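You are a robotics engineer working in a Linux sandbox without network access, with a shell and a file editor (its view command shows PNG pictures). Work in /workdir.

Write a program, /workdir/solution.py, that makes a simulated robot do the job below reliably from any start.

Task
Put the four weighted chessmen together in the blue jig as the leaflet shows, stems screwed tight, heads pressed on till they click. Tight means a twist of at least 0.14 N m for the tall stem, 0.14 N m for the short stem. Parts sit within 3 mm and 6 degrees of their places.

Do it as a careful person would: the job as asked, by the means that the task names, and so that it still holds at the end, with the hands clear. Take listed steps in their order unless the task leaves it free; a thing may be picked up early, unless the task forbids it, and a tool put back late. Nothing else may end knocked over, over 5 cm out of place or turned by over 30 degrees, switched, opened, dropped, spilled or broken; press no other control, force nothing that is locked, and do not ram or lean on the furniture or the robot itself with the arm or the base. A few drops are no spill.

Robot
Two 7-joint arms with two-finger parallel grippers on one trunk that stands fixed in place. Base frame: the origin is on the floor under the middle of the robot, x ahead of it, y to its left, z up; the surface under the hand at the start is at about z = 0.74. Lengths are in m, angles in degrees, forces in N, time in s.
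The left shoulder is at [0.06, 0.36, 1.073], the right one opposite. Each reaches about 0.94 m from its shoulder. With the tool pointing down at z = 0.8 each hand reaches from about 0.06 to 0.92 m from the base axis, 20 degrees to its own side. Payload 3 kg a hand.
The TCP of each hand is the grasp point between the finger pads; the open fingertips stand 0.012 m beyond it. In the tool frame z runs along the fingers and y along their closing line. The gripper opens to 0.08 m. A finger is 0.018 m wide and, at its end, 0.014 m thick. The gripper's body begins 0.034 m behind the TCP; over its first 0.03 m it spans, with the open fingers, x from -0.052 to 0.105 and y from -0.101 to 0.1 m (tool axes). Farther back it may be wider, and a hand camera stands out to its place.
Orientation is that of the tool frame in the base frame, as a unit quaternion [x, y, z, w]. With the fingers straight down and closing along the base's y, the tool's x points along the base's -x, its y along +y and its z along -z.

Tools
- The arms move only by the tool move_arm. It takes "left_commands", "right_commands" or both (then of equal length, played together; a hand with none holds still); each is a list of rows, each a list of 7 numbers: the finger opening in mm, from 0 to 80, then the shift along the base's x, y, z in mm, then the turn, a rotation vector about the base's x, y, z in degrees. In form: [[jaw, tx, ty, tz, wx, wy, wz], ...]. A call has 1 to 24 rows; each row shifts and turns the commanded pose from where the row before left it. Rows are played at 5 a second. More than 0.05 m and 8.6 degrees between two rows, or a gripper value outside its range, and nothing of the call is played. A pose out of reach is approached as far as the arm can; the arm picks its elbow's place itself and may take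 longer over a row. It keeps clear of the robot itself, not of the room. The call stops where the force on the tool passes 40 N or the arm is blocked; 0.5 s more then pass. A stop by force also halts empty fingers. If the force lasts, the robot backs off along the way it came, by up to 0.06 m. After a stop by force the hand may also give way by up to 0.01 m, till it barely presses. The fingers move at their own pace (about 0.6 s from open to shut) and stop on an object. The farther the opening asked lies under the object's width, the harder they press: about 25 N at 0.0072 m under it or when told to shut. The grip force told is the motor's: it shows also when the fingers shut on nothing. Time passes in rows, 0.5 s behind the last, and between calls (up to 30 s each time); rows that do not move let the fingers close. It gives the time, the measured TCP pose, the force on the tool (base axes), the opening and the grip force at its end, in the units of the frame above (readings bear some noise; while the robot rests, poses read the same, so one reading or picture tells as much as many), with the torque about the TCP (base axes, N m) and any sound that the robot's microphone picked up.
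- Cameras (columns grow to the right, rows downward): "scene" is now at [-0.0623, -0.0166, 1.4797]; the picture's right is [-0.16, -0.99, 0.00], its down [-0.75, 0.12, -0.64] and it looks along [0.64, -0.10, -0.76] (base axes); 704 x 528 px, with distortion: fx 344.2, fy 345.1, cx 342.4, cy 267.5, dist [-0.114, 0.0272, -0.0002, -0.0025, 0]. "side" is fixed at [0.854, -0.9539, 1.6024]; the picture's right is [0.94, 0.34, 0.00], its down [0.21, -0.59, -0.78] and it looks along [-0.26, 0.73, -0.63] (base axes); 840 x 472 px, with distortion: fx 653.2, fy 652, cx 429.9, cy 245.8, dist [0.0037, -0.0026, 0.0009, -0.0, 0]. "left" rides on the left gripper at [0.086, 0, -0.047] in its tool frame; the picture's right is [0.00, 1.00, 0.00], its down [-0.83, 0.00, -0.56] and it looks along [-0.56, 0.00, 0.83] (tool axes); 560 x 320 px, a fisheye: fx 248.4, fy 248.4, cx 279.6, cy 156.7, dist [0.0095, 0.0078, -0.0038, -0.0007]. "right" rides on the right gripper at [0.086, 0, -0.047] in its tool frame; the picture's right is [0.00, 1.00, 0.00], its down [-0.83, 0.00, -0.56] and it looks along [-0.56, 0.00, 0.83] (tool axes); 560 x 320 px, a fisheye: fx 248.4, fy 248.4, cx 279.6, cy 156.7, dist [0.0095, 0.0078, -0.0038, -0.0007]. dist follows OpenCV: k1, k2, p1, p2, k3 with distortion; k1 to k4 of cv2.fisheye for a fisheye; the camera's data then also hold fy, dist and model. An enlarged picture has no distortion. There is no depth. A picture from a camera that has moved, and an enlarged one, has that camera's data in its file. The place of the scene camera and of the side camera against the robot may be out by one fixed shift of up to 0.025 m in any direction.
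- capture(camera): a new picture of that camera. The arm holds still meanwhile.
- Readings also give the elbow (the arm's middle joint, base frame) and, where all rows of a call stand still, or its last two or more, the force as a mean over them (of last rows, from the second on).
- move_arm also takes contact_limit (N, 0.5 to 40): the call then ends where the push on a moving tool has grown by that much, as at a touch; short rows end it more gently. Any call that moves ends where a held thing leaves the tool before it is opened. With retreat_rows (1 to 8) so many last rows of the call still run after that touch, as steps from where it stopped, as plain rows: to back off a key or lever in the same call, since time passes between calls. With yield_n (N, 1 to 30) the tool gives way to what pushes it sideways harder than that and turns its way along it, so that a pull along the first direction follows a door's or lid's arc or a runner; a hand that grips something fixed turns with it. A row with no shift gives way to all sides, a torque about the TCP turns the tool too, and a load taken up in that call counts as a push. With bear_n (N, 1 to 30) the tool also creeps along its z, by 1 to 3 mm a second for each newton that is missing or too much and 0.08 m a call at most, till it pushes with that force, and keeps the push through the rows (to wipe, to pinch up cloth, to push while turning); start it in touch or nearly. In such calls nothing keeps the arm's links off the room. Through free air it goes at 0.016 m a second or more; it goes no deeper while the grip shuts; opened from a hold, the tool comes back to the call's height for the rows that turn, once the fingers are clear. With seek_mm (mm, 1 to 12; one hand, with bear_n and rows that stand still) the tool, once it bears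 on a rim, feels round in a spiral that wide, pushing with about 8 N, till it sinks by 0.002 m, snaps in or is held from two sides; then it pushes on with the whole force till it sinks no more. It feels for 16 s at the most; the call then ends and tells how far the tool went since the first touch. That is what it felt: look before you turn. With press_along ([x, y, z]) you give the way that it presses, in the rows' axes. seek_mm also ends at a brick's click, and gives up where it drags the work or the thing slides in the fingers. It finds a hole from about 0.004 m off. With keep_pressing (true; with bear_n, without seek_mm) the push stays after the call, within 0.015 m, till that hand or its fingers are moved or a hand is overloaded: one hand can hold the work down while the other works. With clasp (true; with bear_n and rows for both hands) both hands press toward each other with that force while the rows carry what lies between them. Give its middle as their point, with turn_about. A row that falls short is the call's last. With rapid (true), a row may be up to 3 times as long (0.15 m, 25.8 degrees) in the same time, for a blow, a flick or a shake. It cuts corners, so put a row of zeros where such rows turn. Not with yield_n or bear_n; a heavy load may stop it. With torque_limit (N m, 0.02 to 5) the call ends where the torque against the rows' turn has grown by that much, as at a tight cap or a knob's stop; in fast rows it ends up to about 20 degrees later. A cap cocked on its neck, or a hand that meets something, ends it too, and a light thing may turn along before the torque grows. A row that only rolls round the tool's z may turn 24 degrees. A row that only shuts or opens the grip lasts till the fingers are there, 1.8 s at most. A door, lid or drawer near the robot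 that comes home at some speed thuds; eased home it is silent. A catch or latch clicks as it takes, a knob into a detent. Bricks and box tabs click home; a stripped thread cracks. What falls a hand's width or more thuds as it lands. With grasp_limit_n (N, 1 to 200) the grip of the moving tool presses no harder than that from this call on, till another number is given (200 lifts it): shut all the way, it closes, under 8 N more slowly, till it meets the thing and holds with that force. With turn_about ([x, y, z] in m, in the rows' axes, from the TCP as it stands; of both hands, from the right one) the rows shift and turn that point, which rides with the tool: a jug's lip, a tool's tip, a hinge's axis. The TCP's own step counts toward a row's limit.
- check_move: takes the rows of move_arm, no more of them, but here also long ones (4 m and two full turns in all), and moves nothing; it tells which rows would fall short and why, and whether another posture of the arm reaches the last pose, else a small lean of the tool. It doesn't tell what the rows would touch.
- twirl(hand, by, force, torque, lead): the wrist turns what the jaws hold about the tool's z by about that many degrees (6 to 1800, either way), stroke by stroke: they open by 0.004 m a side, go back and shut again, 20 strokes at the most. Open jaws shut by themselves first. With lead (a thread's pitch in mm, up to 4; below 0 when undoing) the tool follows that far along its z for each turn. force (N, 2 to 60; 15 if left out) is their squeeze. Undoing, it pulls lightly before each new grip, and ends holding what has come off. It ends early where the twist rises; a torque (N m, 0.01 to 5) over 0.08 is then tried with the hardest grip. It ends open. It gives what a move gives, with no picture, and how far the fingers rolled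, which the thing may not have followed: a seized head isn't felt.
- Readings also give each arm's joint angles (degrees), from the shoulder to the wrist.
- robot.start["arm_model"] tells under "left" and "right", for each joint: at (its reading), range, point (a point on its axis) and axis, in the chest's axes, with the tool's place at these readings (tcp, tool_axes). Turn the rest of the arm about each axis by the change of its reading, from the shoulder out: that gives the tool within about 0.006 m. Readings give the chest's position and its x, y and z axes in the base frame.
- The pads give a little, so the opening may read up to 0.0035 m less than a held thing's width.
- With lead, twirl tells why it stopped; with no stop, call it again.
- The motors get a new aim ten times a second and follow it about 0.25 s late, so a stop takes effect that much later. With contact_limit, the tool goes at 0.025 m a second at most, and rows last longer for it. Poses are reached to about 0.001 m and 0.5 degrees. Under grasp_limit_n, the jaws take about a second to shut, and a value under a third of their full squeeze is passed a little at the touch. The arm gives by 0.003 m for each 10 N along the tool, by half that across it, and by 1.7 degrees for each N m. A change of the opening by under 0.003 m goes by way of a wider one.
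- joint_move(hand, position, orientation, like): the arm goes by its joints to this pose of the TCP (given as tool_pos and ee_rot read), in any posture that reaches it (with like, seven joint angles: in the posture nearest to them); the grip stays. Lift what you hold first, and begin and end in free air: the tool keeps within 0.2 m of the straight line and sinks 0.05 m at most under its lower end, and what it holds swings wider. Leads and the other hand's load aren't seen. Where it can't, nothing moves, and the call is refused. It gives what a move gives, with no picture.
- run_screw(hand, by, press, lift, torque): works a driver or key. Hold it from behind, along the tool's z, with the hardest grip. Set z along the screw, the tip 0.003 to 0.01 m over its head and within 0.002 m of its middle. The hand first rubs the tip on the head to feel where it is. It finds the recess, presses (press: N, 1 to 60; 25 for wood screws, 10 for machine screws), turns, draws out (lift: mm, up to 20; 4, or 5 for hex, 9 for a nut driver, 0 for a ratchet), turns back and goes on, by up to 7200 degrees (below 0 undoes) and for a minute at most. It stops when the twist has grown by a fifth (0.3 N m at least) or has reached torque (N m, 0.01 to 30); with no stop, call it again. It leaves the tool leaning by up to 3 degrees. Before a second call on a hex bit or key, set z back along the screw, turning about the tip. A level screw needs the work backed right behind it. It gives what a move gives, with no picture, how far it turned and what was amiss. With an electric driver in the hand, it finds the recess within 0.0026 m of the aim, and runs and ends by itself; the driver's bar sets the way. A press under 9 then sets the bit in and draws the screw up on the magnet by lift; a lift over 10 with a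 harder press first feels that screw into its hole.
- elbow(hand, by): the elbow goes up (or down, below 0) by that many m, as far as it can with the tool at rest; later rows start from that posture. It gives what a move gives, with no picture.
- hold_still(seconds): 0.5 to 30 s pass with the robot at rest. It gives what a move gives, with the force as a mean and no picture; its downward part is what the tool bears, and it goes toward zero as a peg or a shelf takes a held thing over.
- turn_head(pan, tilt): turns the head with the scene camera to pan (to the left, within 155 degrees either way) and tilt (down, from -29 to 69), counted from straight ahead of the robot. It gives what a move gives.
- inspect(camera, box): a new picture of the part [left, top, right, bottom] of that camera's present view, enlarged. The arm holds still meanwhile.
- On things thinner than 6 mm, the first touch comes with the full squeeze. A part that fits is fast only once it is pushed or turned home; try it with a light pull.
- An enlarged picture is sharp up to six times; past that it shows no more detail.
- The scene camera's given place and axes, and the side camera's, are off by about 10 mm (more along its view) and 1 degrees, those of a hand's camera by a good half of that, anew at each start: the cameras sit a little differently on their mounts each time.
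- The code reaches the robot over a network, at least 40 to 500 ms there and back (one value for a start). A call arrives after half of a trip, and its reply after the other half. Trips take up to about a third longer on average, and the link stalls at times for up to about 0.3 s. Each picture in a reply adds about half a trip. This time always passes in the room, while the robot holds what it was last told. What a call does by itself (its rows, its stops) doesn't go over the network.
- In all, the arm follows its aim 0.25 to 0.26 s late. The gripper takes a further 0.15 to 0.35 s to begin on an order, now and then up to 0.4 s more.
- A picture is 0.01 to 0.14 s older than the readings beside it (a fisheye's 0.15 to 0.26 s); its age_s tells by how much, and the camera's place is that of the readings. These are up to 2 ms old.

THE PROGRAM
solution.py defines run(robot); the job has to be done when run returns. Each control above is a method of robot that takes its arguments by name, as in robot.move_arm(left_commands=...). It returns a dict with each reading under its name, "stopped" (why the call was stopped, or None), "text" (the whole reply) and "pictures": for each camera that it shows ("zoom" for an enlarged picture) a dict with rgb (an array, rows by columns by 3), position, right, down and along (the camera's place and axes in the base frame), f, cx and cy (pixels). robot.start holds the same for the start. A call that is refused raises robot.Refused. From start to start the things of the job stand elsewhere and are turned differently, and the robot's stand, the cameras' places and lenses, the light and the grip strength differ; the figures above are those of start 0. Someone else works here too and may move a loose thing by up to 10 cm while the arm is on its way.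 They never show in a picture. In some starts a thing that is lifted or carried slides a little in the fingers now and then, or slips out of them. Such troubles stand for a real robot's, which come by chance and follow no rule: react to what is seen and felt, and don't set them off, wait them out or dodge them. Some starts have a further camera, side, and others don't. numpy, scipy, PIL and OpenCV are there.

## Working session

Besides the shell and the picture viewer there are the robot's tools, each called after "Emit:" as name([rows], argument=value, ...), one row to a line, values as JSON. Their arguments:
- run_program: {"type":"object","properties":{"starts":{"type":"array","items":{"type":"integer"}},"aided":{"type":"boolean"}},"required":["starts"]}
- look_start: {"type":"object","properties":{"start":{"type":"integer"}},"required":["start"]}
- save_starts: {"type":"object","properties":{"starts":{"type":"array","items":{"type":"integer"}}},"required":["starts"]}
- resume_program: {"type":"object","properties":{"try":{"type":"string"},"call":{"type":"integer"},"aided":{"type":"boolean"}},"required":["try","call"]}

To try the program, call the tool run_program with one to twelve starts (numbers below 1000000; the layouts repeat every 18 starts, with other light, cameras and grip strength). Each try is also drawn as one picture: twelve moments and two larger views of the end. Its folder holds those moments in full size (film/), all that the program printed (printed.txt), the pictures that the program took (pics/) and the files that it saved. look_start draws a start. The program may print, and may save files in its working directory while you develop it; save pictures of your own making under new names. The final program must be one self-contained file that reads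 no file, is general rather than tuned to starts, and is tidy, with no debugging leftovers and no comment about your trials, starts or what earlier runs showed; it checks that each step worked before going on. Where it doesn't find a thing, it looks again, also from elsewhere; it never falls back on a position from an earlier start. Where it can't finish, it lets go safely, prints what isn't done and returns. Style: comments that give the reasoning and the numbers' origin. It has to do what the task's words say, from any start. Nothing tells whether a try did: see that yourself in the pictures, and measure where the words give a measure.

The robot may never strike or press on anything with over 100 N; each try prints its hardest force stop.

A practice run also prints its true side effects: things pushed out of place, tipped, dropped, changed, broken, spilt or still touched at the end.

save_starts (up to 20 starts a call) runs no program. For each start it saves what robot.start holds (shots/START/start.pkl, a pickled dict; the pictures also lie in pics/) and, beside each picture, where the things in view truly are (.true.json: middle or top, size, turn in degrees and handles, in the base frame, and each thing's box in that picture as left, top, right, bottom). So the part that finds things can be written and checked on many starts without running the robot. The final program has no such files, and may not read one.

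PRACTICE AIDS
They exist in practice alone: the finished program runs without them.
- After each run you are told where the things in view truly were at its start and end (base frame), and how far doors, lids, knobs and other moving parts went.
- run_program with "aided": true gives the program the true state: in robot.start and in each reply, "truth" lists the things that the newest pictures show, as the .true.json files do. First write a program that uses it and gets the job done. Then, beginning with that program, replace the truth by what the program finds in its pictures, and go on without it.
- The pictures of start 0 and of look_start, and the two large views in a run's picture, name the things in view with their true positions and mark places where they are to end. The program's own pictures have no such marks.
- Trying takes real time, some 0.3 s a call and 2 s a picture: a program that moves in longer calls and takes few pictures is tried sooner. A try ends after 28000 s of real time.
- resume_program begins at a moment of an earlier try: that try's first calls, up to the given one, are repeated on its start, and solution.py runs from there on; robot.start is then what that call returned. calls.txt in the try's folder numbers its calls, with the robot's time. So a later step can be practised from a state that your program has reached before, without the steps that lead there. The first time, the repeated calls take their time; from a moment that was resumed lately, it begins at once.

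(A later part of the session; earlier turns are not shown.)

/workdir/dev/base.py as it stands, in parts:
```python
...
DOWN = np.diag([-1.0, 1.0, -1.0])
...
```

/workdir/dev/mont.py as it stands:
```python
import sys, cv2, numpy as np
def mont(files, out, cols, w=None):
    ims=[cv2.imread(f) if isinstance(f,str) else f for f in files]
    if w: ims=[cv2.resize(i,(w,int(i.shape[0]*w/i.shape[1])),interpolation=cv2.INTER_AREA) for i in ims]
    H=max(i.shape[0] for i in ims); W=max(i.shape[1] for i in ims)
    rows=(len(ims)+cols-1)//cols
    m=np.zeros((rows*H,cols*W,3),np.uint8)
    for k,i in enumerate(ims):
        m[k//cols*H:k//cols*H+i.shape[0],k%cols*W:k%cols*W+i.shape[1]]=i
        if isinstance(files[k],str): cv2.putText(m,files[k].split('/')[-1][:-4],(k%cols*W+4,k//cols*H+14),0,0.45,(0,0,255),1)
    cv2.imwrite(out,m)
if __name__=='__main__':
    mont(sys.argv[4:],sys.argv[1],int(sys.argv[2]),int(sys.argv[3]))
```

View /workdir/pics/a.png

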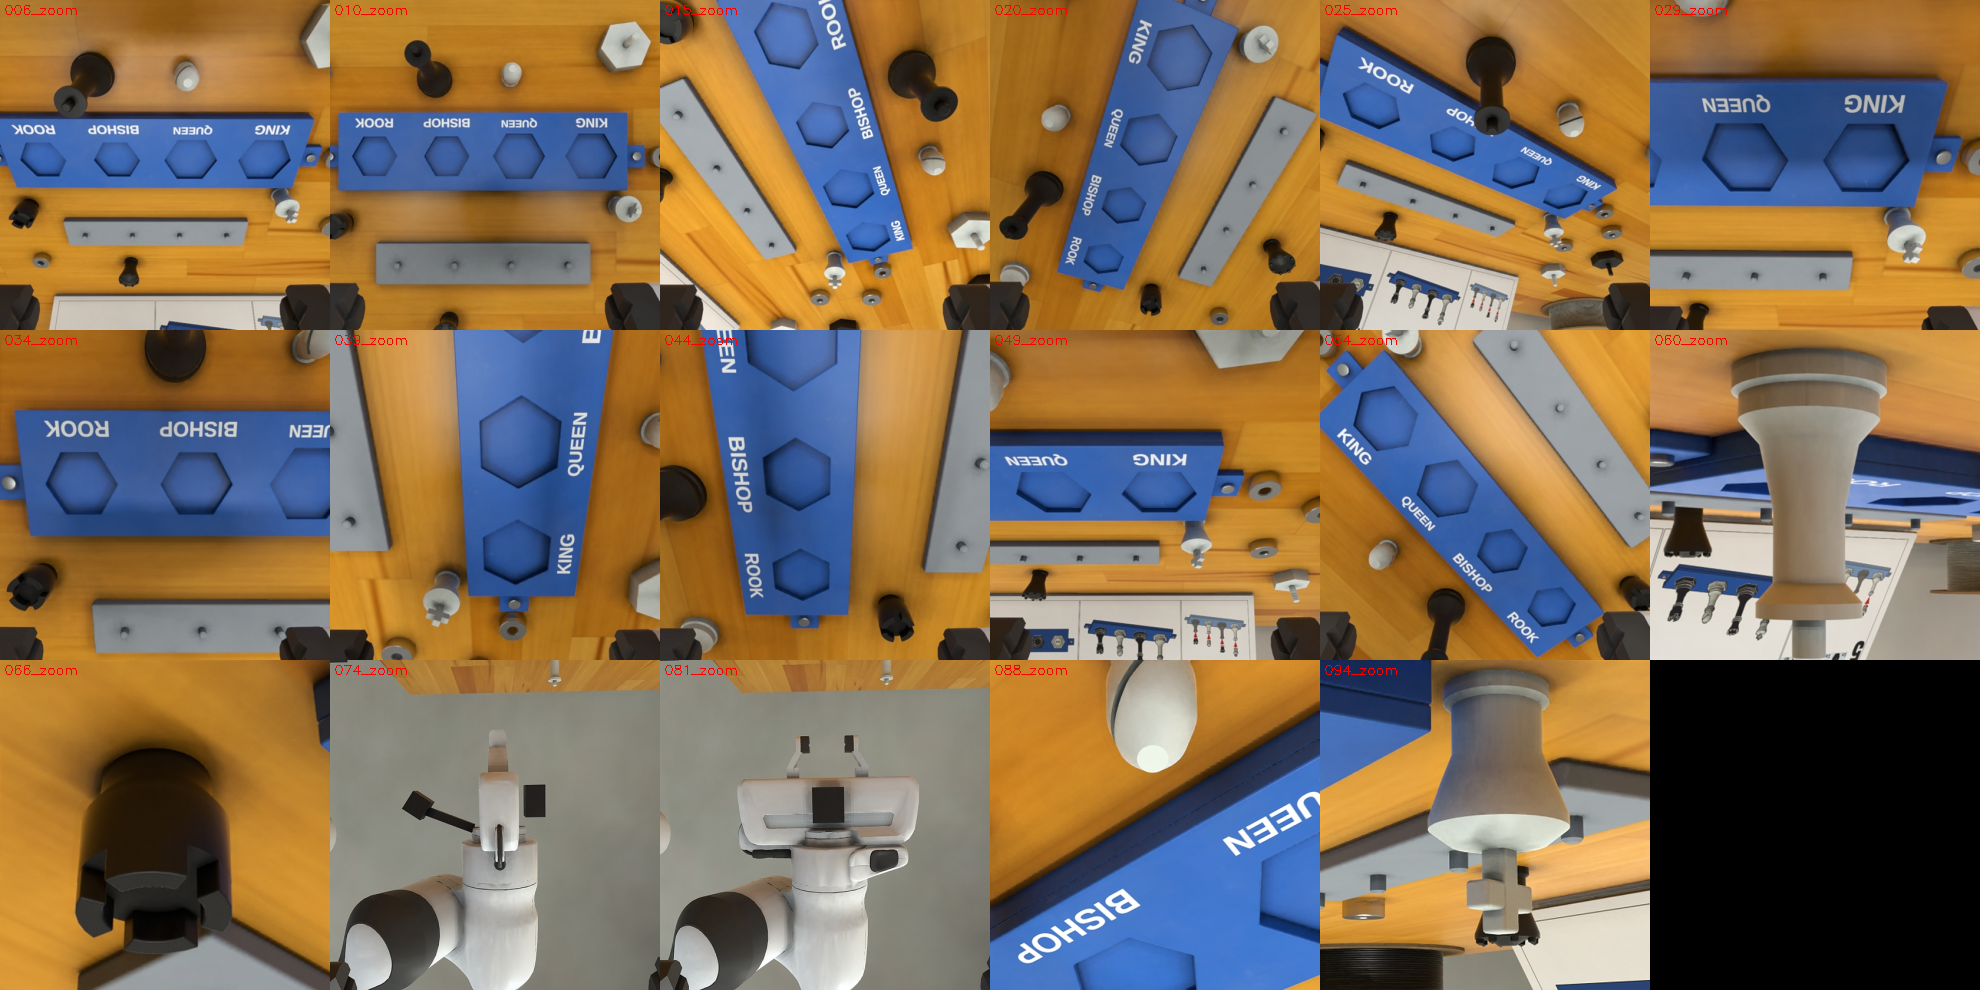

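```bash
cd /workdir
cat > dev/jigfit.py <<'EOF'
import json, glob, numpy as np, cv2
from scipy.spatial.transform import Rotation as Rot
from scipy.optimize import least_squares
files=sorted(glob.glob('runs/008_start0/pics/*zoom.png'))[:11]
V=[]
for f in files:
    c=json.load(open(f[:-3]+'json')); im=cv2.imread(f)[:,:,::-1].astype(np.float32)
    R=np.array([c['right'],c['down'],c['along']]); u,_,vt=np.linalg.svd(R); R=u@vt
    V.append(dict(R=R,C=np.array(c['position']),f=c['f'],cx=c['cx'],cy=c['cy'],im=cv2.GaussianBlur(im,(0,0),0.7)))
def proj(v,P,k):
    R=Rot.from_rotvec(k[3:6]).as_matrix()@v['R']; C=v['C']+v['R'].T@k[:3]
    X=(P-C)@R.T; f=v['f']*(1+k[6]); return np.c_[f*X[:,0]/X[:,2]+v['cx'],f*X[:,1]/X[:,2]+v['cy']]
# g: x,y,yaw, L, Wfront, Wback, H, pitch, aL, aS, z0, depth
def edges(g):
    L,Wf,Wb,H,pitch,aL,aS,z0,dep=g[3:12]; E=[]
    c=[(-Wf,-L/2),(Wb,-L/2),(Wb,L/2),(-Wf,L/2)]
    for i in range(4):
        a,b=c[i],c[(i+1)%4]; n=np.array([b[1]-a[1],a[0]-b[0],0]); n=n/np.linalg.norm(n)
        E.append(((*a,H),(*b,H),n,'top',30 if i%2 else 10)); E.append(((*a,0),(*b,0),n,'bot',30 if i%2 else 10))
    for j in range(4):
        r=(aL if j<2 else aS)/np.sqrt(3); y=(1.5-j)*pitch
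        for i in range(6):
            t0,t1=np.radians(30+60*i),np.radians(90+60*i); tm=(t0+t1)/2
            for kind,z in (('pk',H),('pf',H-dep)):
                E.append(((r*np.cos(t0),y+r*np.sin(t0),z),(r*np.cos(t1),y+r*np.sin(t1),z),np.array([np.cos(tm),np.sin(tm),0]),kind,5))
    P=[];N=[];K=[]
    for a,b,n,kind,m in E:
        t=np.linspace(0.15,0.85,m)[:,None] if m==5 else np.linspace(0.03,0.97,m)[:,None]
        P.append(np.array(a)*(1-t)+np.array(b)*t); N+= [n]*m; K+=[kind]*m
    Rz=Rot.from_euler('z',g[2]).as_matrix()
    return np.vstack(P)@Rz.T+[g[0],g[1],z0],np.array(N)@Rz.T,np.array(K)
def match(v,g,k,rng,kinds):
    P,N,K=edges(g); facing=((v['C']-P)*N).sum(1)>0
    use=((K=='top')&~facing)|((K=='bot')&facing)|(K=='pk')|((K=='pf')&~facing)
    use&=np.isin(K,kinds)
    idx=np.where(use)[0]; P,N,K=P[idx],N[idx],K[idx]
    uv=proj(v,P,k); t=proj(v,P+1e-3*np.cross([0,0,1],N),k)-uv; t/=np.linalg.norm(t,axis=1)[:,None]
    n=np.c_[t[:,1],-t[:,0]]; n*=np.sign(((proj(v,P+1e-3*N,k)-uv)*n).sum(1))[:,None]
    s=np.arange(-rng,rng+.01,0.5)
    prof=0
    for o in (-2,-1,0,1,2):
        q=uv[:,None]+n[:,None]*s[None,:,None]+t[:,None]*o
        prof=prof+cv2.remap(v['im'],q[...,0].astype(np.float32),q[...,1].astype(np.float32),cv2.INTER_LINEAR)/5
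    sig=np.where(np.isin(K,['pk','pf'])[:,None],prof[...,2]*np.where(K=='pk',1,-1)[:,None],prof[...,0]-prof[...,2])
    gr=np.gradient(sig,axis=1)*2; j=gr[:,1:-1].argmax(1)+1; ar=np.arange(len(j))
    a,b,c=gr[ar,j-1],gr[ar,j],gr[ar,j+1]; d=s[j]+0.5*np.clip((a-c)/(2*(a-2*b+c)-1e-9),-1,1)
    ok=(b>np.where(np.isin(K,['pk','pf']),4,15))&(uv.min(1)>rng+3)&(uv.max(1)<557-rng)
    return idx[ok],(uv+n*d[:,None])[ok],n[ok],K[ok]
v=V[1]
def back(u,z):
    d=v['R'].T@np.array([(u[0]-v['cx'])/v['f'],(u[1]-v['cy'])/v['f'],1]); return v['C']+d*(z-v['C'][2])/d[2]
s=560/330
for u in ((9,113),(297,113),(298,190),(9,191),(44,156),(116,156),(189,156),(261,156)): print(back(np.array(u)*s,0.754))
g=np.array([0.604,-0.04,0,0.28,0.043,0.033,0.014,0.07,0.047,0.041,0.74,0.006]); k=np.zeros(7)
g[:2]=back(np.array([153,156])*s,0.754)[:2]
for it,(rng,kinds,free) in enumerate([(25,['top','bot'],[0,1,2]),(15,['top','bot'],[0,1,2,3,4,6]),(8,['top','bot'],[0,1,2,3,4,6]),(6,['top','bot','pk'],list(range(11)))]+[(3,['top','bot','pk','pf'],list(range(12)))]*3):
    M=[match(v,g,k,rng,kinds) for v in V]
    def res(x):
        gg=g.copy(); gg[free]=x[7:]; P=edges(gg)[0]
        kk=x[:7].copy()
        return np.concatenate([((proj(v,P[m[0]],kk)-m[1])*m[2]).sum(1) for v,m in zip(V,M)]+[[kk[6]*(1e4 if it<5 else 1)]])
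    r=least_squares(res,np.r_[k,g[free]],loss='soft_l1',f_scale=0.3,x_scale=1e-3)
    k=r.x[:7]; g[free]=r.x[7:]
    print(it,'med',np.median(abs(r.fun)).round(3),'k',(k[:3]*1e3).round(2),np.degrees(k[3:6]).round(3),k[6].round(4),'g',(g*1e3).round(2))
P=edges(g)[0]
for v,m in zip(V,M):
    e=((proj(v,P[m[0]],k)-m[1])*m[2]).sum(1); print(len(e),np.median(abs(e)).round(2),{kk:np.median(e[m[3]==kk]).round(2) for kk in set(m[3])})
np.save('dev/k008.npy',k)
EOF
python3 dev/jigfit.py | sed 's/np.str_//g; s/np.float64//g'; head -3 runs/008_start0/log.txt; cat runs/008_start0/pics/006_zoom.json
```

```text
[ 0.55217243 -0.20704837  0.754     ]
[0.55253482 0.10419278 0.754     ]
[0.63565595 0.1053168  0.754     ]
[ 0.6365873  -0.20722595  0.754     ]
[ 0.59872362 -0.16922229  0.754     ]
[ 0.59878482 -0.09128098  0.754     ]
[ 0.59884679 -0.0123582   0.754     ]
[0.59890783 0.06538397 0.754     ]
0 med 0.752 k [ 2.47 -3.99 21.93] [-0.145  0.118  0.122] 0.0001 g [ 5.9559e+02 -4.5880e+01 -4.3000e-01  2.8000e+02  4.3000e+01  3.3000e+01
  1.4000e+01  7.0000e+01  4.7000e+01  4.1000e+01  7.4000e+02  6.0000e+00]
1 med 0.239 k [ 2.1  -3.35  9.45] [-0.322 -0.013 -0.071] 0.0 g [597.06 -49.33  -2.07 303.95  48.72  33.    12.92  70.    47.    41.
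 740.     6.  ]
2 med 0.221 k [ 1.98 -3.33  9.42] [-0.331 -0.041 -0.093] 0.0 g [597.08 -49.24  -2.31 303.86  48.77  33.    12.86  70.    47.    41.
 740.     6.  ]
3 med 0.226 k [ 2.15 -3.14  9.08] [-0.339 -0.005 -0.004] 0.0 g [594.39 -49.28  -0.99 304.17  46.18  35.82  12.25  75.64  47.24  41.24
 740.7    6.  ]
4 med 0.238 k [ 2.   -2.9   8.91] [-0.382 -0.033 -0.042] 0.0 g [594.24 -49.28  -1.62 304.29  46.06  35.98  12.32  76.03  47.28  41.3
 740.71   4.88]
5 med 0.233 k [ 2.02 -2.94  8.64] [-0.373 -0.03  -0.038] 0.0017 g [594.25 -49.27  -1.53 304.17  46.05  35.97  12.31  76.01  47.26  41.29
 740.7    4.83]
6 med 0.228 k [ 2.02 -2.94  8.62] [-0.372 -0.029 -0.039] 0.0018 g [594.25 -49.27  -1.54 304.16  46.05  35.97  12.31  76.01  47.26  41.29
 740.69   4.83]
252 0.26 {('bot'): (-0.25), ('pk'): (-0.06), ('pf'): (0.23), ('top'): (0.24)}
258 0.16 {('pk'): (-0.2), ('pf'): (1.42), ('top'): (-0.0)}
248 0.21 {('pk'): (-0.03), ('pf'): (0.44), ('top'): (0.09)}
249 0.19 {('pk'): (-0.19), ('pf'): (0.69), ('top'): (-0.01)}
244 0.24 {('bot'): (0.21), ('pk'): (0.05), ('pf'): (-0.3), ('top'): (-0.28)}
135 0.46 {('bot'): (-0.31), ('pk'): (-0.02), ('pf'): (0.52), ('top'): (-0.17)}
151 0.27 {('pk'): (-0.08), ('pf'): (2.09), ('top'): (0.16)}
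145 0.21 {('pk'): (-0.02), ('pf'): (0.59), ('top'): (0.0)}
150 0.2 {('pk'): (-0.08), ('pf'): (1.4), ('top'): (-0.05)}
125 0.37 {('bot'): (-0.05), ('pk'): (0.09), ('pf'): (-0.05), ('top'): (-0.08)}
250 0.19 {('bot'): (1.48), ('pk'): (-0.07), ('pf'): (0.2), ('top'): (0.01)}
right [154, 30, 404, 280] [0.5272, -0.0394, 0.9518] [0.0, 1.0, 0.0, 0.0] [22.6, 11.9, 12.1, 122.2, -3.4, 46.1, 36.8]
right [157, 31, 407, 281] [0.653, -0.0428, 0.9603] [0.001, 0.956, -0.001, -0.292] [18.2, 56.6, 11.6, 46.6, 5.4, 108.0, 27.7]
right [152, 30, 402, 280] [0.5843, -0.1062, 0.9341] [-0.574, 0.819, 0.002, 0.0] [6.2, 16.7, 20.2, 119.2, -7.8, 45.4, -38.9]
{"position": [0.4419, -0.0392, 0.9994], "right": [-0.0009, 1.0, 0.0001], "down": [0.8275, 0.0006, 0.5615], "along": [0.5615, 0.0006, -0.8275], "f": 461.9, "cx": 281.5, "cy": 284.3, "age_s": 0.192}
```

```bash
cd /workdir && cat > dev/rect.py <<'EOF'
import json, numpy as np, cv2, sys
sys.path.insert(0,'dev')
from mont import mont
from scipy.spatial.transform import Rotation as Rot
def load(f,k=None):
    c=json.load(open(f[:-3]+'json')); im=cv2.imread(f)
    R=np.array([c['right'],c['down'],c['along']]); C=np.array(c['position'])
    if k is not None: C=C+R.T@k[:3]; R=Rot.from_rotvec(k[3:6]).as_matrix()@R
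    return dict(R=R,C=C,f=c['f'],cx=c['cx'],cy=c['cy'],im=im)
def rect(v,P,w,z0,z1,ppm,grid=5,gamma=0.7):
    d=np.array(P[:2])-v['C'][:2]; d/=np.linalg.norm(d); e=np.array([d[1],-d[0],0])
    s=np.arange(-w,w,1/ppm); z=np.arange(z1,z0,-1/ppm)
    Q=np.array(P)+s[None,:,None]*e*1e-3+z[:,None,None]*np.array([0,0,1e-3])
    X=(Q-v['C'])@v['R'].T
    im=cv2.remap(v['im'],(v['f']*X[...,0]/X[...,2]+v['cx']).astype(np.float32),(v['f']*X[...,1]/X[...,2]+v['cy']).astype(np.float32),cv2.INTER_CUBIC)
    im=(255*(im/255)**gamma).astype(np.uint8); o=im.copy()
    for g in range(-w//grid*grid,w,grid): cv2.line(o,(int((g+w)*ppm),0),(int((g+w)*ppm),im.shape[0]),(0,0,255) if g==0 else (255,255,0),1)
    for g in range(z0//grid*grid,z1,grid):
        cv2.line(o,(0,int((z1-g)*ppm)),(im.shape[1],int((z1-g)*ppm)),(0,0,255) if g==0 else (255,255,0),1)
    im=cv2.addWeighted(im,0.65,o,0.35,0)
    for g in range(z0//grid*grid,z1,grid*(1 if grid*ppm>30 else 2)): cv2.putText(im,str(g),(2,int((z1-g)*ppm)+4),0,0.4,(0,0,0),1)
    return im
if __name__=='__main__':
    k=np.load('dev/k008.npy'); a='runs/006_start0/pics/'; b='runs/008_start0/pics/'
    ims=[rect(load(a+'018_zoom.png'),[0.3695,-0.0308,0.74],25,-5,90,10),rect(load(b+'060_zoom.png',k),[0.501,-0.233,0.74],25,-5,90,10),rect(load(a+'197_zoom.png'),[0.3713,-0.0303,0.74],25,-5,90,10),rect(load(b+'094_zoom.png'),[0.647,0.096,0.74],25,-5,90,10)]
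    mont(ims,'pics/a.png',4)
    ims=[rect(load(a+'116_zoom.png'),[0.3686,-0.031,0.74],20,-5,40,12),rect(load('runs/007_start0/pics/098_zoom.png'),[0.372,-0.032,0.74],20,-5,40,12),rect(load(b+'066_zoom.png',k),[0.666,-0.201,0.74],20,-10,45,12),rect(load(b+'088_zoom.png'),[0.509,-0.02,0.74],20,-5,40,12)]
    mont(ims,'pics/b.png',4)
    ims=[rect(load(b+'074_zoom.png'),[0.45,-0.17,0.95],140,-20,260,3,10,1),rect(load(b+'081_zoom.png'),[0.45,-0.17,0.95],140,-20,260,3,10,1)]
    mont(ims,'pics/c.png',2)
EOF
python3 dev/rect.py; tail -7 runs/008_start0/log.txt
```

```text
right [156, 32, 406, 282] [0.6083, -0.0407, 0.9183] [0.892, 0.417, 0.156, -0.076] [78.2, 31.3, -49.9, 117.8, 58.3, 33.6, 118.8]
right [229, 110, 329, 210] [0.4394, -0.2886, 0.8221] [-0.325, 0.848, 0.151, 0.391] [12.6, 7.3, -8.8, 159.5, 132.1, 40.7, -166.0]
right [233, 117, 317, 201] [0.633, -0.2311, 0.8413] [-0.384, 0.909, 0.064, 0.15] [9.2, 24.6, 5.0, 127.7, 33.8, 14.1, -64.3]
left [180, 55, 380, 255] [0.4497, 0.1685, 1.0533] [0.608, 0.608, -0.362, 0.36] [78.6, -50.0, -68.3, 155.6, 26.1, 32.6, -97.8]
left [179, 56, 379, 256] [0.4499, 0.1671, 1.0521] [0.608, 0.608, -0.362, 0.36] [79.0, -49.9, -68.5, 155.6, 26.2, 32.3, -97.9]
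left [237, 0, 321, 40] [0.4562, 0.0167, 0.9624] [0.279, 0.881, -0.114, 0.365] [164.3, -17.4, -109.7, 149.5, 49.8, -33.2, -43.6]
left [235, 109, 325, 199] [0.6107, 0.1502, 0.827] [0.439, 0.814, -0.18, 0.335] [139.6, -52.2, -123.6, 135.1, 8.2, -14.9, -72.0]
```

View /workdir/pics/a.png

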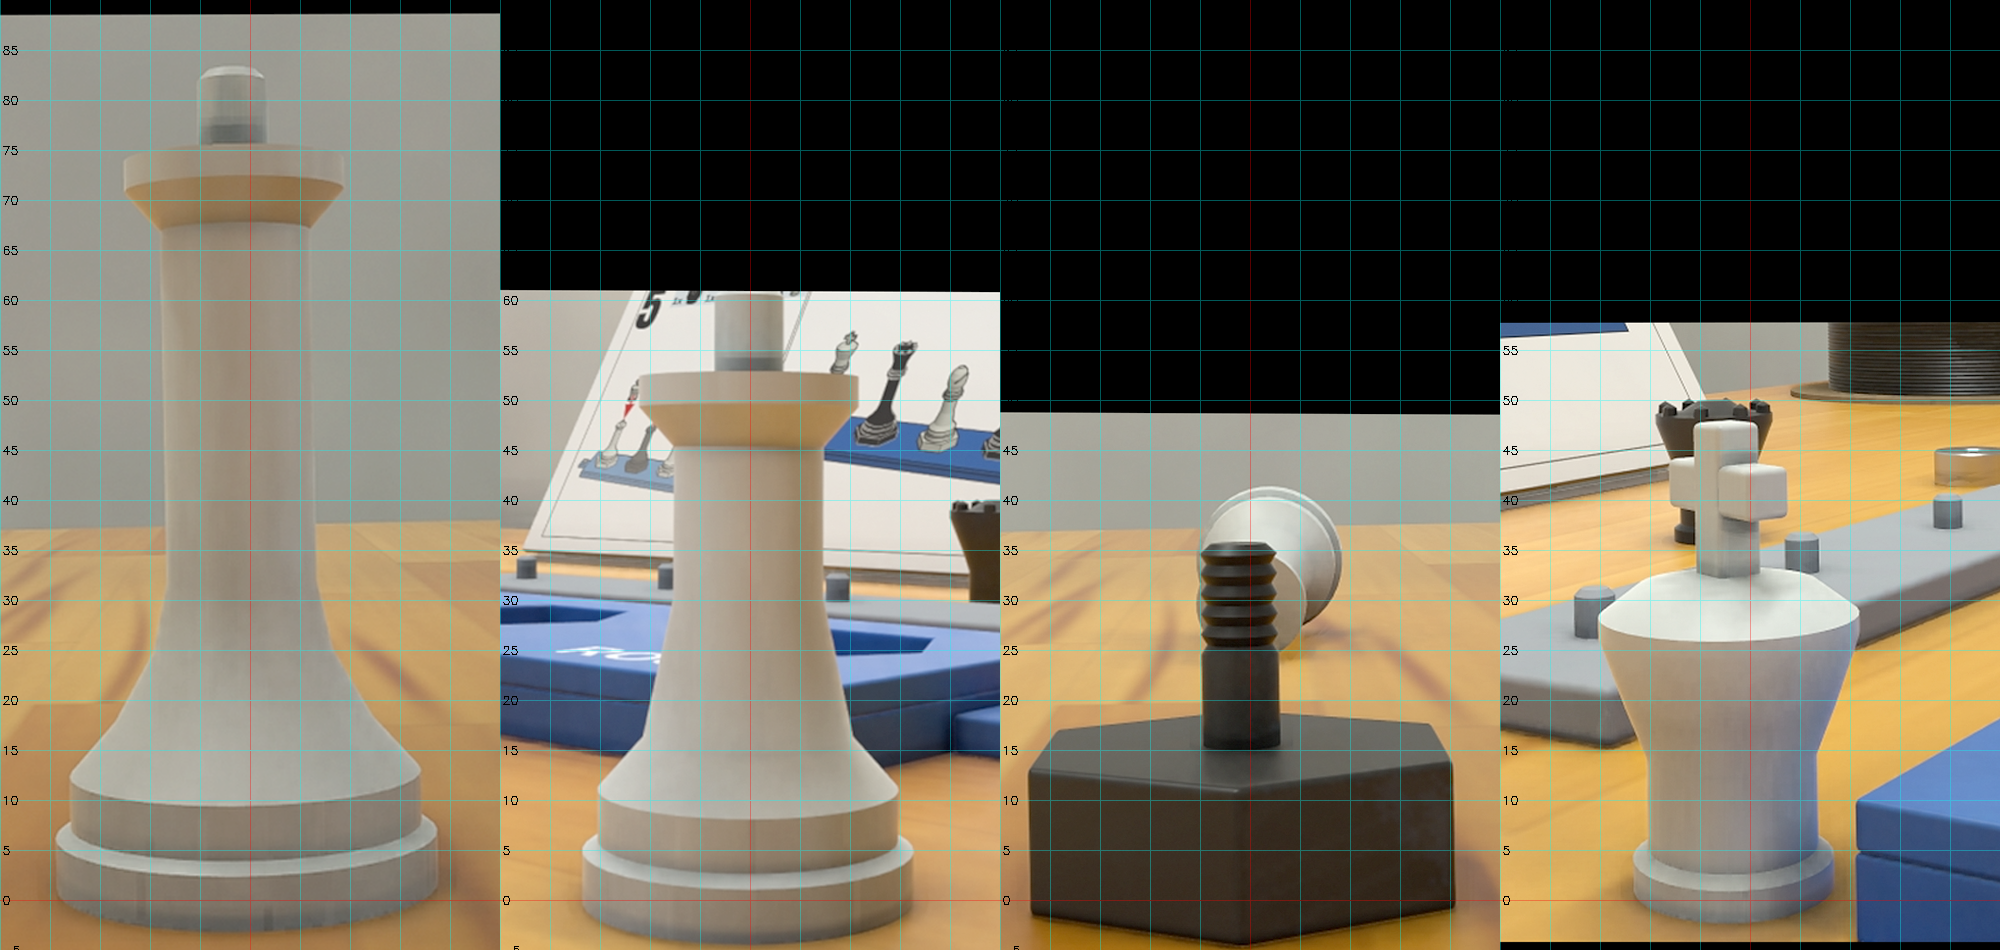

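View /workdir/pics/b.png

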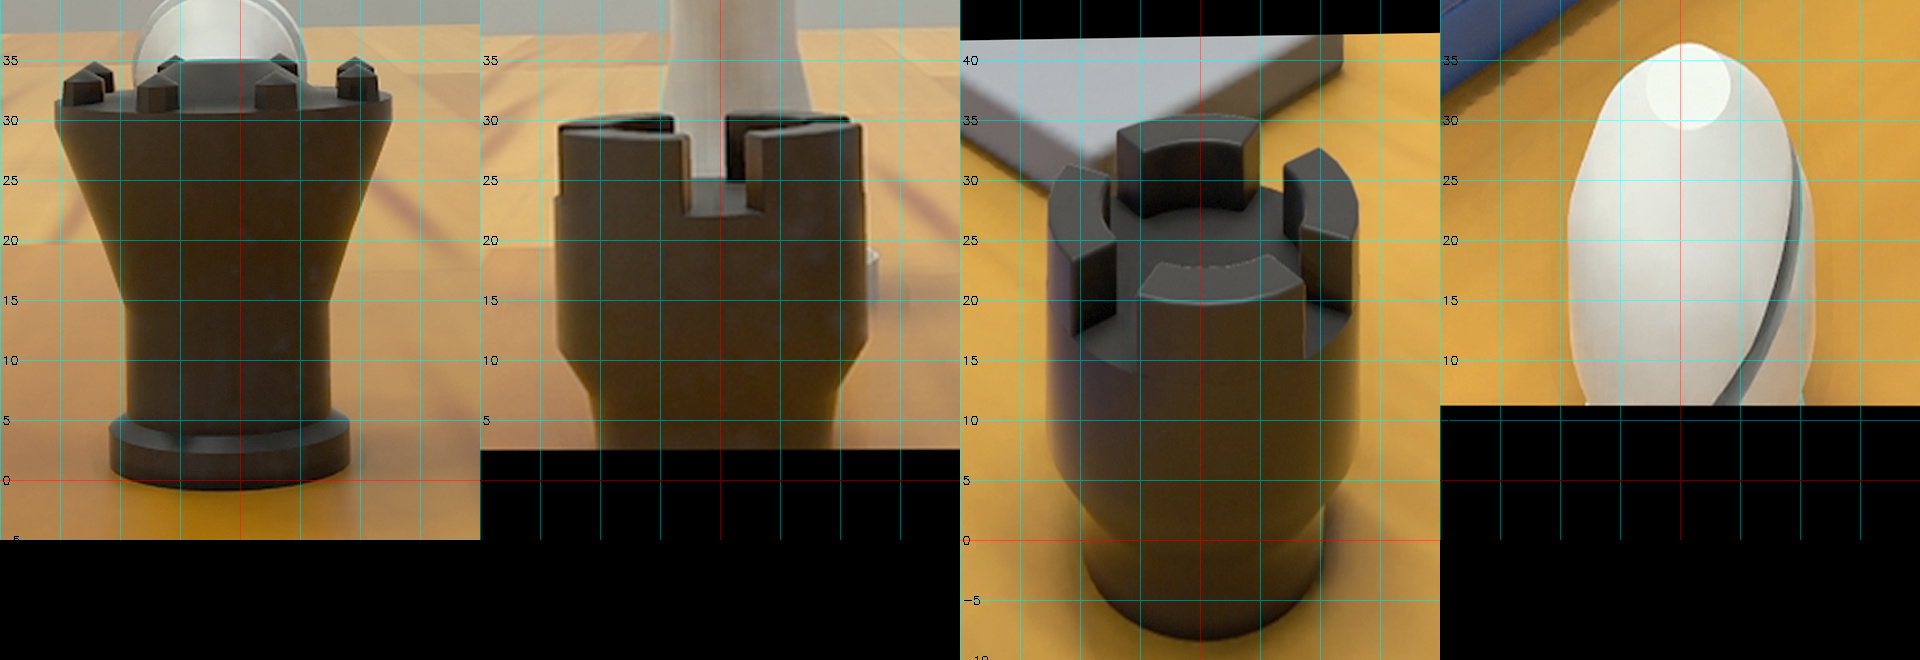

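View /workdir/pics/c.png

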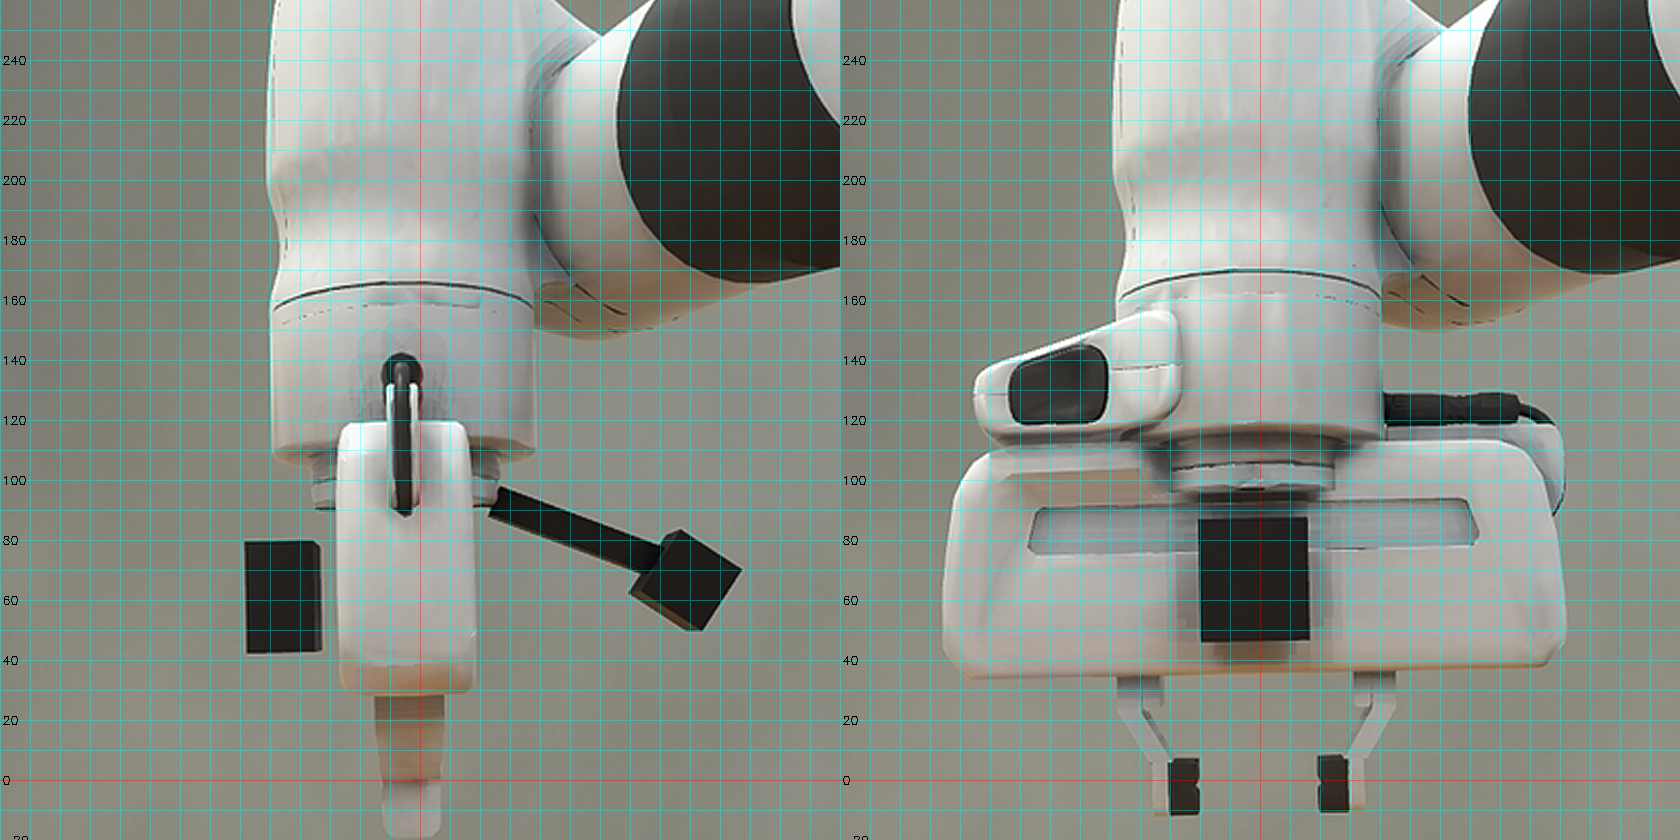

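```bash
cd /workdir
cat > dev/e7.py <<'EOF'
class H:
    def __init__(s,robot,h,log):
        s.r=robot; s.h=h; s.log=log; s.last=robot.start; s.jaw=min(80,robot.start[h+'_opening']*1000); s.sync()
    def meas(s): return np.array(s.last[s.h+'_tool_pos'])*1000, Rot.from_quat(s.last[s.h+'_ee_rot']).as_matrix()
    def sync(s): s.p,s.R=s.meas()
    def note(s,tag):
        r=s.last; h=s.h
        extra=[l for l in r['text'].split('\n') if not l.startswith(('left','right_','time_s','chest','head pan','right joints','stops so'))]
        print('%6.1f'%r['time_s'],h[0],tag,np.round(s.meas()[0],1),'F',r[h+'_wrist_force'],'T',r[h+'_wrist_torque'],'o',r[h+'_opening'],extra,file=s.log,flush=True)
    def raw(s,rows,tag='',**k):
        s.last=s.r.move_arm(**{s.h+'_commands':[[float(x) for x in q] for q in rows]},**k)
        if tag or s.last['stopped']: s.note(tag)
        return s.last
    def go(s,p,R=None,step=35,tag='',**k):
        R=s.R if R is None else R; p=np.array(p,float)
        d=p-s.p; w=Rot.from_matrix(R@s.R.T).as_rotvec(degrees=True)
        n=max(1,math.ceil(np.linalg.norm(d)/step),math.ceil(np.linalg.norm(w)/8.4))
        rows=[[s.jaw,*(d/n),*(w/n)]]*n
        for i in range(0,n,24):
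            r=s.raw(rows[i:i+24],tag,**k)
            if r['stopped']: s.sync(); return r
        s.p,s.R=p,R
        return r
    def settle(s,p,tol=0.35):
        for k in range(6):
            e=np.array(p)-s.meas()[0]
            if np.linalg.norm(e[:2])<tol: break
            s.go(s.p+0.7*e)
        s.note('settled %d err %s'%(k,np.round(e,1)))
    def grip(s,j,tag='grip',**k): s.jaw=j; return s.raw([[j,0,0,0,0,0,0]],tag,**k)
    def truth(s,name,near):
        r=s.r.capture(camera=s.h)
        T=[t for t in r['truth'] if t['name']==name]
        t=min(T,key=lambda t:np.linalg.norm(np.array(t['centre'][:2])*1000-near[:2])); print('   truth',t,file=s.log,flush=True); return t
    def pick(s,name,near,z,yaw,jaw):
        R=Rz(yaw)@DOWN; s.jaw=jaw
        s.go([s.p[0],s.p[1],max(900,s.p[2])]); s.go([*near,880],R)
        xy=np.array(s.truth(name,np.array(near))['centre'][:2])*1000
        s.go([*xy,860]); s.go([*xy,z+2],step=25); s.settle([*xy,z]); s.grip(0)
        off=s.R.T@(np.array([*xy,740])-s.meas()[0]); off[1]=0
        s.go([*xy,880],step=20,tag='lifted'); return off
def run(robot):
    log=open('log.txt','w'); L=H(robot,'left',log); R=H(robot,'right',log)
    K=np.array([594.4,64.7])
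    R.go([400,-450,1000])
    def place(h,off,yaw,z,name,force=4,over=6):
        Rr=Rz(yaw)@DOWN; p=np.array([*K,z])-Rr@off
        h.go([p[0],p[1],max(880,p[2]+30)],Rr,step=25); h.go(p+[0,0,over+8],step=20); h.settle(p+[0,0,over+2]); h.truth(name,K)
        h.go(h.p-[0,0,over+5],step=2,contact_limit=force,tag='down, home %.1f'%p[2]); h.truth(name,K)
        return p
    off=L.pick('large foot',[477,100],740+14-7.5+11.5,38,66)
    p=place(L,off,0,748,'large foot')
    if L.meas()[0][2]>p[2]+2.5:
        L.raw([[0,0,0,0,0,0,0]]*2,'seek',bear_n=8,seek_mm=3); L.sync(); L.truth('large foot',K)
    L.grip(58); L.go(L.p+[0,0,60]); L.truth('large foot',K)
    off=L.pick('large steel weight',[625,199],753.5,0,44)
    p=place(L,off,0,762,'large steel weight',over=21)
    if L.meas()[0][2]>p[2]+2.5:
        L.raw([[0,0,0,0,0,0,0]]*2,'seek',bear_n=5,seek_mm=3); L.sync()
    L.grip(40); L.go(L.p+[0,0,60]); L.truth('large steel weight',K)
    L.go([L.p[0],L.p[1],950]); L.go([400,450,1000])
    off=R.pick('tall stem',[554,-399],740+56,0,40)
    p=place(R,off,0,762,'tall stem',over=21)
    R.raw([[0,0,0,0,0,0,0]]*2,'seek',bear_n=5,seek_mm=3); R.sync(); R.truth('tall stem',K)
    for k in range(4):
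        R.last=robot.twirl(hand='right',by=720,lead=2,torque=0.2); R.note('twirl'); print(R.last['right_joint angles'],file=log); R.truth('tall stem',K)
        if 'twist' in R.last['text']: break
    log.close()
EOF
cat dev/base.py dev/e7.py > solution.py
```

```text
(no output)
```

Emit:
run_program(starts=[0], aided=true)

```text
start 0: the program ran to its end; ended at 276 s after 76 calls; force stops 0; side effects: none; picture: runs/009_start0/film.png
truly, at the start (base frame, m): large foot middle [0.477, 0.1, 0.757], turned 38.0 degrees; large steel weight middle [0.625, 0.199, 0.745], turned -172.0 degrees; large foot middle [0.692, 0.275, 0.757], turned 27.0 degrees; large steel weight middle [0.697, 0.173, 0.745], turned 80.0 degrees; small foot middle [0.784, 0.235, 0.757], turned -167.0 degrees; small steel weight middle [0.595, 0.141, 0.745], turned -55.0 degrees; small foot middle [0.466, 0.226, 0.757], turned -72.0 degrees; small steel weight middle [0.765, -0.211, 0.745], turned 21.0 degrees; tall stem middle [0.554, -0.399, 0.78], turned -5.0 degrees; king head middle [0.647, 0.096, 0.763], turned 158.0 degrees; tall stem middle [0.511, -0.102, 0.78], turned -32.0 degrees; queen head middle [0.774, -0.087, 0.756], turned 155.0 degrees; short stem middle [0.501, -0.233, 0.77], turned -164.0 degrees; bishop head middle [0.509, -0.02, 0.756], turned -118.0 degrees; short stem middle [0.736, -0.322, 0.77], turned 158.0 degrees; rook head middle [0.666, -0.201, 0.754], turned -84.0 degrees
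truly, at the end (base frame, m): large foot middle [0.594, 0.064, 0.765], turned -149.0 degrees; large steel weight middle [0.594, 0.064, 0.767], turned 38.0 degrees; large foot middle [0.692, 0.275, 0.757], turned 27.0 degrees; large steel weight middle [0.697, 0.173, 0.745], turned 80.0 degrees; small foot middle [0.784, 0.235, 0.757], turned -167.0 degrees; small steel weight middle [0.595, 0.141, 0.745], turned -55.0 degrees; small foot middle [0.466, 0.226, 0.757], turned -72.0 degrees; small steel weight middle [0.765, -0.211, 0.745], turned 21.0 degrees; tall stem middle [0.594, 0.064, 0.802], turned 155.0 degrees; king head middle [0.647, 0.096, 0.763], turned 158.0 degrees; tall stem middle [0.511, -0.102, 0.78], turned -32.0 degrees; queen head middle [0.774, -0.087, 0.756], turned 155.0 degrees; short stem middle [0.501, -0.233, 0.77], turned -164.0 degrees; bishop head middle [0.509, -0.02, 0.756], turned -118.0 degrees; short stem middle [0.736, -0.322, 0.77], turned 158.0 degrees; rook head middle [0.666, -0.201, 0.754], turned -84.0 degrees
```

```bash
cd /workdir; cut -c1-420 runs/009_start0/log.txt | sed "s/'size': \[[^]]*\], //; s/, 'box.*//"; tail -3 runs/009_start0/calls.txt
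```

```text
   truth {'name': 'large foot', 'centre': [0.477, 0.1, 0.757], 'yaw': 38.0, 'tilt': 0, 'foot_top_z': [0.74, 0.774]}
   9.0 l settled 1 err [-0.1  0.  -0.4] [477.1 100.  758.4] F [-0.3, -0.8, 0.5] T [-0.02, -0.02, -0.02] o 0.066 []
  10.8 l grip [477.2 100.8 758.5] F [0.4, -1.3, -0.1] T [0.03, 0.0, 0.0] o 0.0452 []
  13.0 l lifted [476.6 100.5 881.4] F [-0.9, -0.1, 0.3] T [-0.03, 0.0, 0.01] o 0.0452 []
  17.1 l settled 1 err [-0.   0.3 -1.3] [595.1  64.4 775.8] F [-0.1, -0.6, -0.4] T [0.0, 0.0, 0.0] o 0.0452 []
   truth {'name': 'large foot', 'centre': [0.595, 0.065, 0.775], 'yaw': 0.0, 'tilt': 0, 'foot_top_z': [0.758, 0.792]}
  19.1 l down, home 766.5 [594.5  63.9 771.6] F [-0.2, 0.4, -0.8] T [-0.02, -0.03, 0.0] o 0.0452 ["stopped in row 5 (left hand): the force on the tool changed by as much as was asked; the commanded pose now lies on the row's line, as far along as the tool got"]
   truth {'name': 'large foot', 'centre': [0.594, 0.064, 0.77], 'yaw': 0.0, 'tilt': 0, 'foot_top_z': [0.753, 0.787]}
  36.6 l seek [598.   64.1 771. ] F [0.9, 0.6, 7.2] T [-0.02, -0.18, 0.06] o 0.0452 ['the left tool went since the first touch: [0.0027, 0.0005, -0.0006]']
   truth {'name': 'large foot', 'centre': [0.598, 0.064, 0.77], 'yaw': -1.0, 'tilt': 1, 'foot_top_z': [0.753, 0.788]}
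  38.5 l grip [597.8  64.1 771. ] F [-0.3, -0.9, 0.9] T [0.01, 0.02, -0.02] o 0.0584 []
   truth {'name': 'large foot', 'centre': [0.597, 0.064, 0.77], 'yaw': -1.0, 'tilt': 2, 'foot_top_z': [0.752, 0.788]}
   truth {'name': 'large steel weight', 'centre': [0.625, 0.199, 0.745], 'yaw': -172.0, 'tilt': 0, 'foot_top_z': [0.74, 0.75]}
  49.8 l settled 5 err [ 0.3 -0.1  0. ] [624.7 199.1 753.5] F [-0.2, 0.0, -0.1] T [-0.02, 0.0, -0.02] o 0.0441 []
  51.5 l grip [624.6 199.  753.4] F [0.2, 1.2, -0.2] T [-0.01, 0.0, 0.03] o 0.0269 []
  53.6 l lifted [623.6 198.3 875.3] F [0.6, -0.3, -1.0] T [-0.01, 0.03, -0.01] o 0.0269 []
  62.0 l settled 5 err [ 0.   0.4 -1.2] [594.   64.4 799.5] F [-1.3, 0.3, 9.9] T [0.0, -0.07, -0.03] o 0.0269 []
   truth {'name': 'large steel weight', 'centre': [0.594, 0.065, 0.791], 'yaw': -172.0, 'tilt': 5, 'foot_top_z': [0.785, 0.797]}
  63.4 l down, home 775.4 [593.4  65.2 796.4] F [0.1, -0.8, 0.0] T [0.02, 0.02, -0.03] o 0.0272 ["stopped in row 3 (left hand): the force on the tool changed by as much as was asked; the commanded pose now lies on the row's line, as far along as the tool got"]
   truth {'name': 'large steel weight', 'centre': [0.594, 0.065, 0.789], 'yaw': -169.0, 'tilt': 18, 'foot_top_z': [0.779, 0.798]}
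  67.4 l seek [594.7  65.1 781.9] F [0.8, 0.0, 0.5] T [-0.03, -0.01, -0.02] o 0.0272 ['the left tool went since the first touch: [0.0013, -0.0004, -0.0067]', 'stopped in row 2 (left hand): it sank and bears again, or is held from two sides; the commanded pose is now the measured one']
  68.6 l grip [594.6  65.1 781.8] F [0.4, 0.5, 0.4] T [-0.03, -0.01, -0.01] o 0.0399 []
   truth {'name': 'large steel weight', 'centre': [0.597, 0.064, 0.771], 'yaw': -168.0, 'tilt': 10, 'foot_top_z': [0.763, 0.779]}
   truth {'name': 'tall stem', 'centre': [0.554, -0.399, 0.78], 'yaw': -5.0, 'tilt': 0, 'foot_top_z': [0.74, 0.821]}
  80.9 r settled 1 err [-0.1  0.1 -1.1] [ 554.1 -399.1  797.1] F [-0.1, 0.6, 0.8] T [-0.01, 0.04, -0.02] o 0.0399 []
  82.3 r grip [ 554.1 -399.2  797.3] F [1.1, -0.2, 0.6] T [0.01, -0.01, 0.02] o 0.0141 []
  84.0 r lifted [ 554.6 -398.5  881.6] F [0.3, -0.1, -0.5] T [0.04, 0.0, -0.01] o 0.0141 []
  94.6 r settled 5 err [-0.5  0.   0.5] [594.1  65.  843. ] F [0.1, 0.6, 0.2] T [0.02, 0.01, -0.02] o 0.0141 []
   truth {'name': 'tall stem', 'centre': [0.593, 0.065, 0.826], 'yaw': -4.0, 'tilt': 0, 'foot_top_z': [0.786, 0.867]}
  96.8 r down, home 819.3 [595.2  65.5 834.1] F [0.9, 0.3, 0.1] T [-0.02, -0.08, 0.02] o 0.0141 ["stopped in row 7 (right hand): the force on the tool changed by as much as was asked; the commanded pose now lies on the row's line, as far along as the tool got"]
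   truth {'name': 'tall stem', 'centre': [0.595, 0.065, 0.817], 'yaw': -4.0, 'tilt': 0, 'foot_top_z': [0.777, 0.858]}
 114.3 r seek [597.7  63.7 829.5] F [1.0, 0.9, 3.7] T [-0.07, -0.09, -0.01] o 0.0141 ['the right tool went since the first touch: [0.0025, -0.0016, -0.0041]']
   truth {'name': 'tall stem', 'centre': [0.598, 0.064, 0.813], 'yaw': -3.0, 'tilt': 4, 'foot_top_z': [0.772, 0.855]}
 164.1 r twirl [595.   62.9 830.8] F [-0.1, -0.6, -0.4] T [0.03, 0.02, -0.01] o 0.0234 ['fingers rolled: 720.0', 'strokes: 6']
[37.6, 40.6, 0.8, 95.9, -0.8, 42.9, 39.1]
   truth {'name': 'tall stem', 'centre': [0.589, 0.062, 0.81], 'yaw': 3.0, 'tilt': 8, 'foot_top_z': [0.767, 0.854]}
 219.0 r twirl [593.5  63.2 830.4] F [0.2, -0.3, 0.1] T [-0.02, 0.03, -0.02] o 0.0236 ['fingers rolled: 720.0', 'strokes: 5']
[42.5, 40.6, -4.5, 96.4, 3.7, 42.6, 67.0]
   truth {'name': 'tall stem', 'centre': [0.594, 0.064, 0.806], 'yaw': 35.0, 'tilt': 0, 'foot_top_z': [0.765, 0.846]}
 275.3 r twirl [593.2  63.3 827.6] F [0.0, 0.2, -0.5] T [0.0, 0.02, 0.02] o 0.0347 ['fingers rolled: 627.0', 'strokes: 6', 'stopped: the twist at the wrist rose to the torque asked for']
[17.6, 44.2, 24.2, 94.9, -24.3, 46.1, -64.7]
   truth {'name': 'tall stem', 'centre': [0.594, 0.064, 0.802], 'yaw': 155.0, 'tilt': 0, 'foot_top_z': [0.762, 0.843]}
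74 219.1 s capture
75 275.3 s twirl
76 275.4 s capture
```

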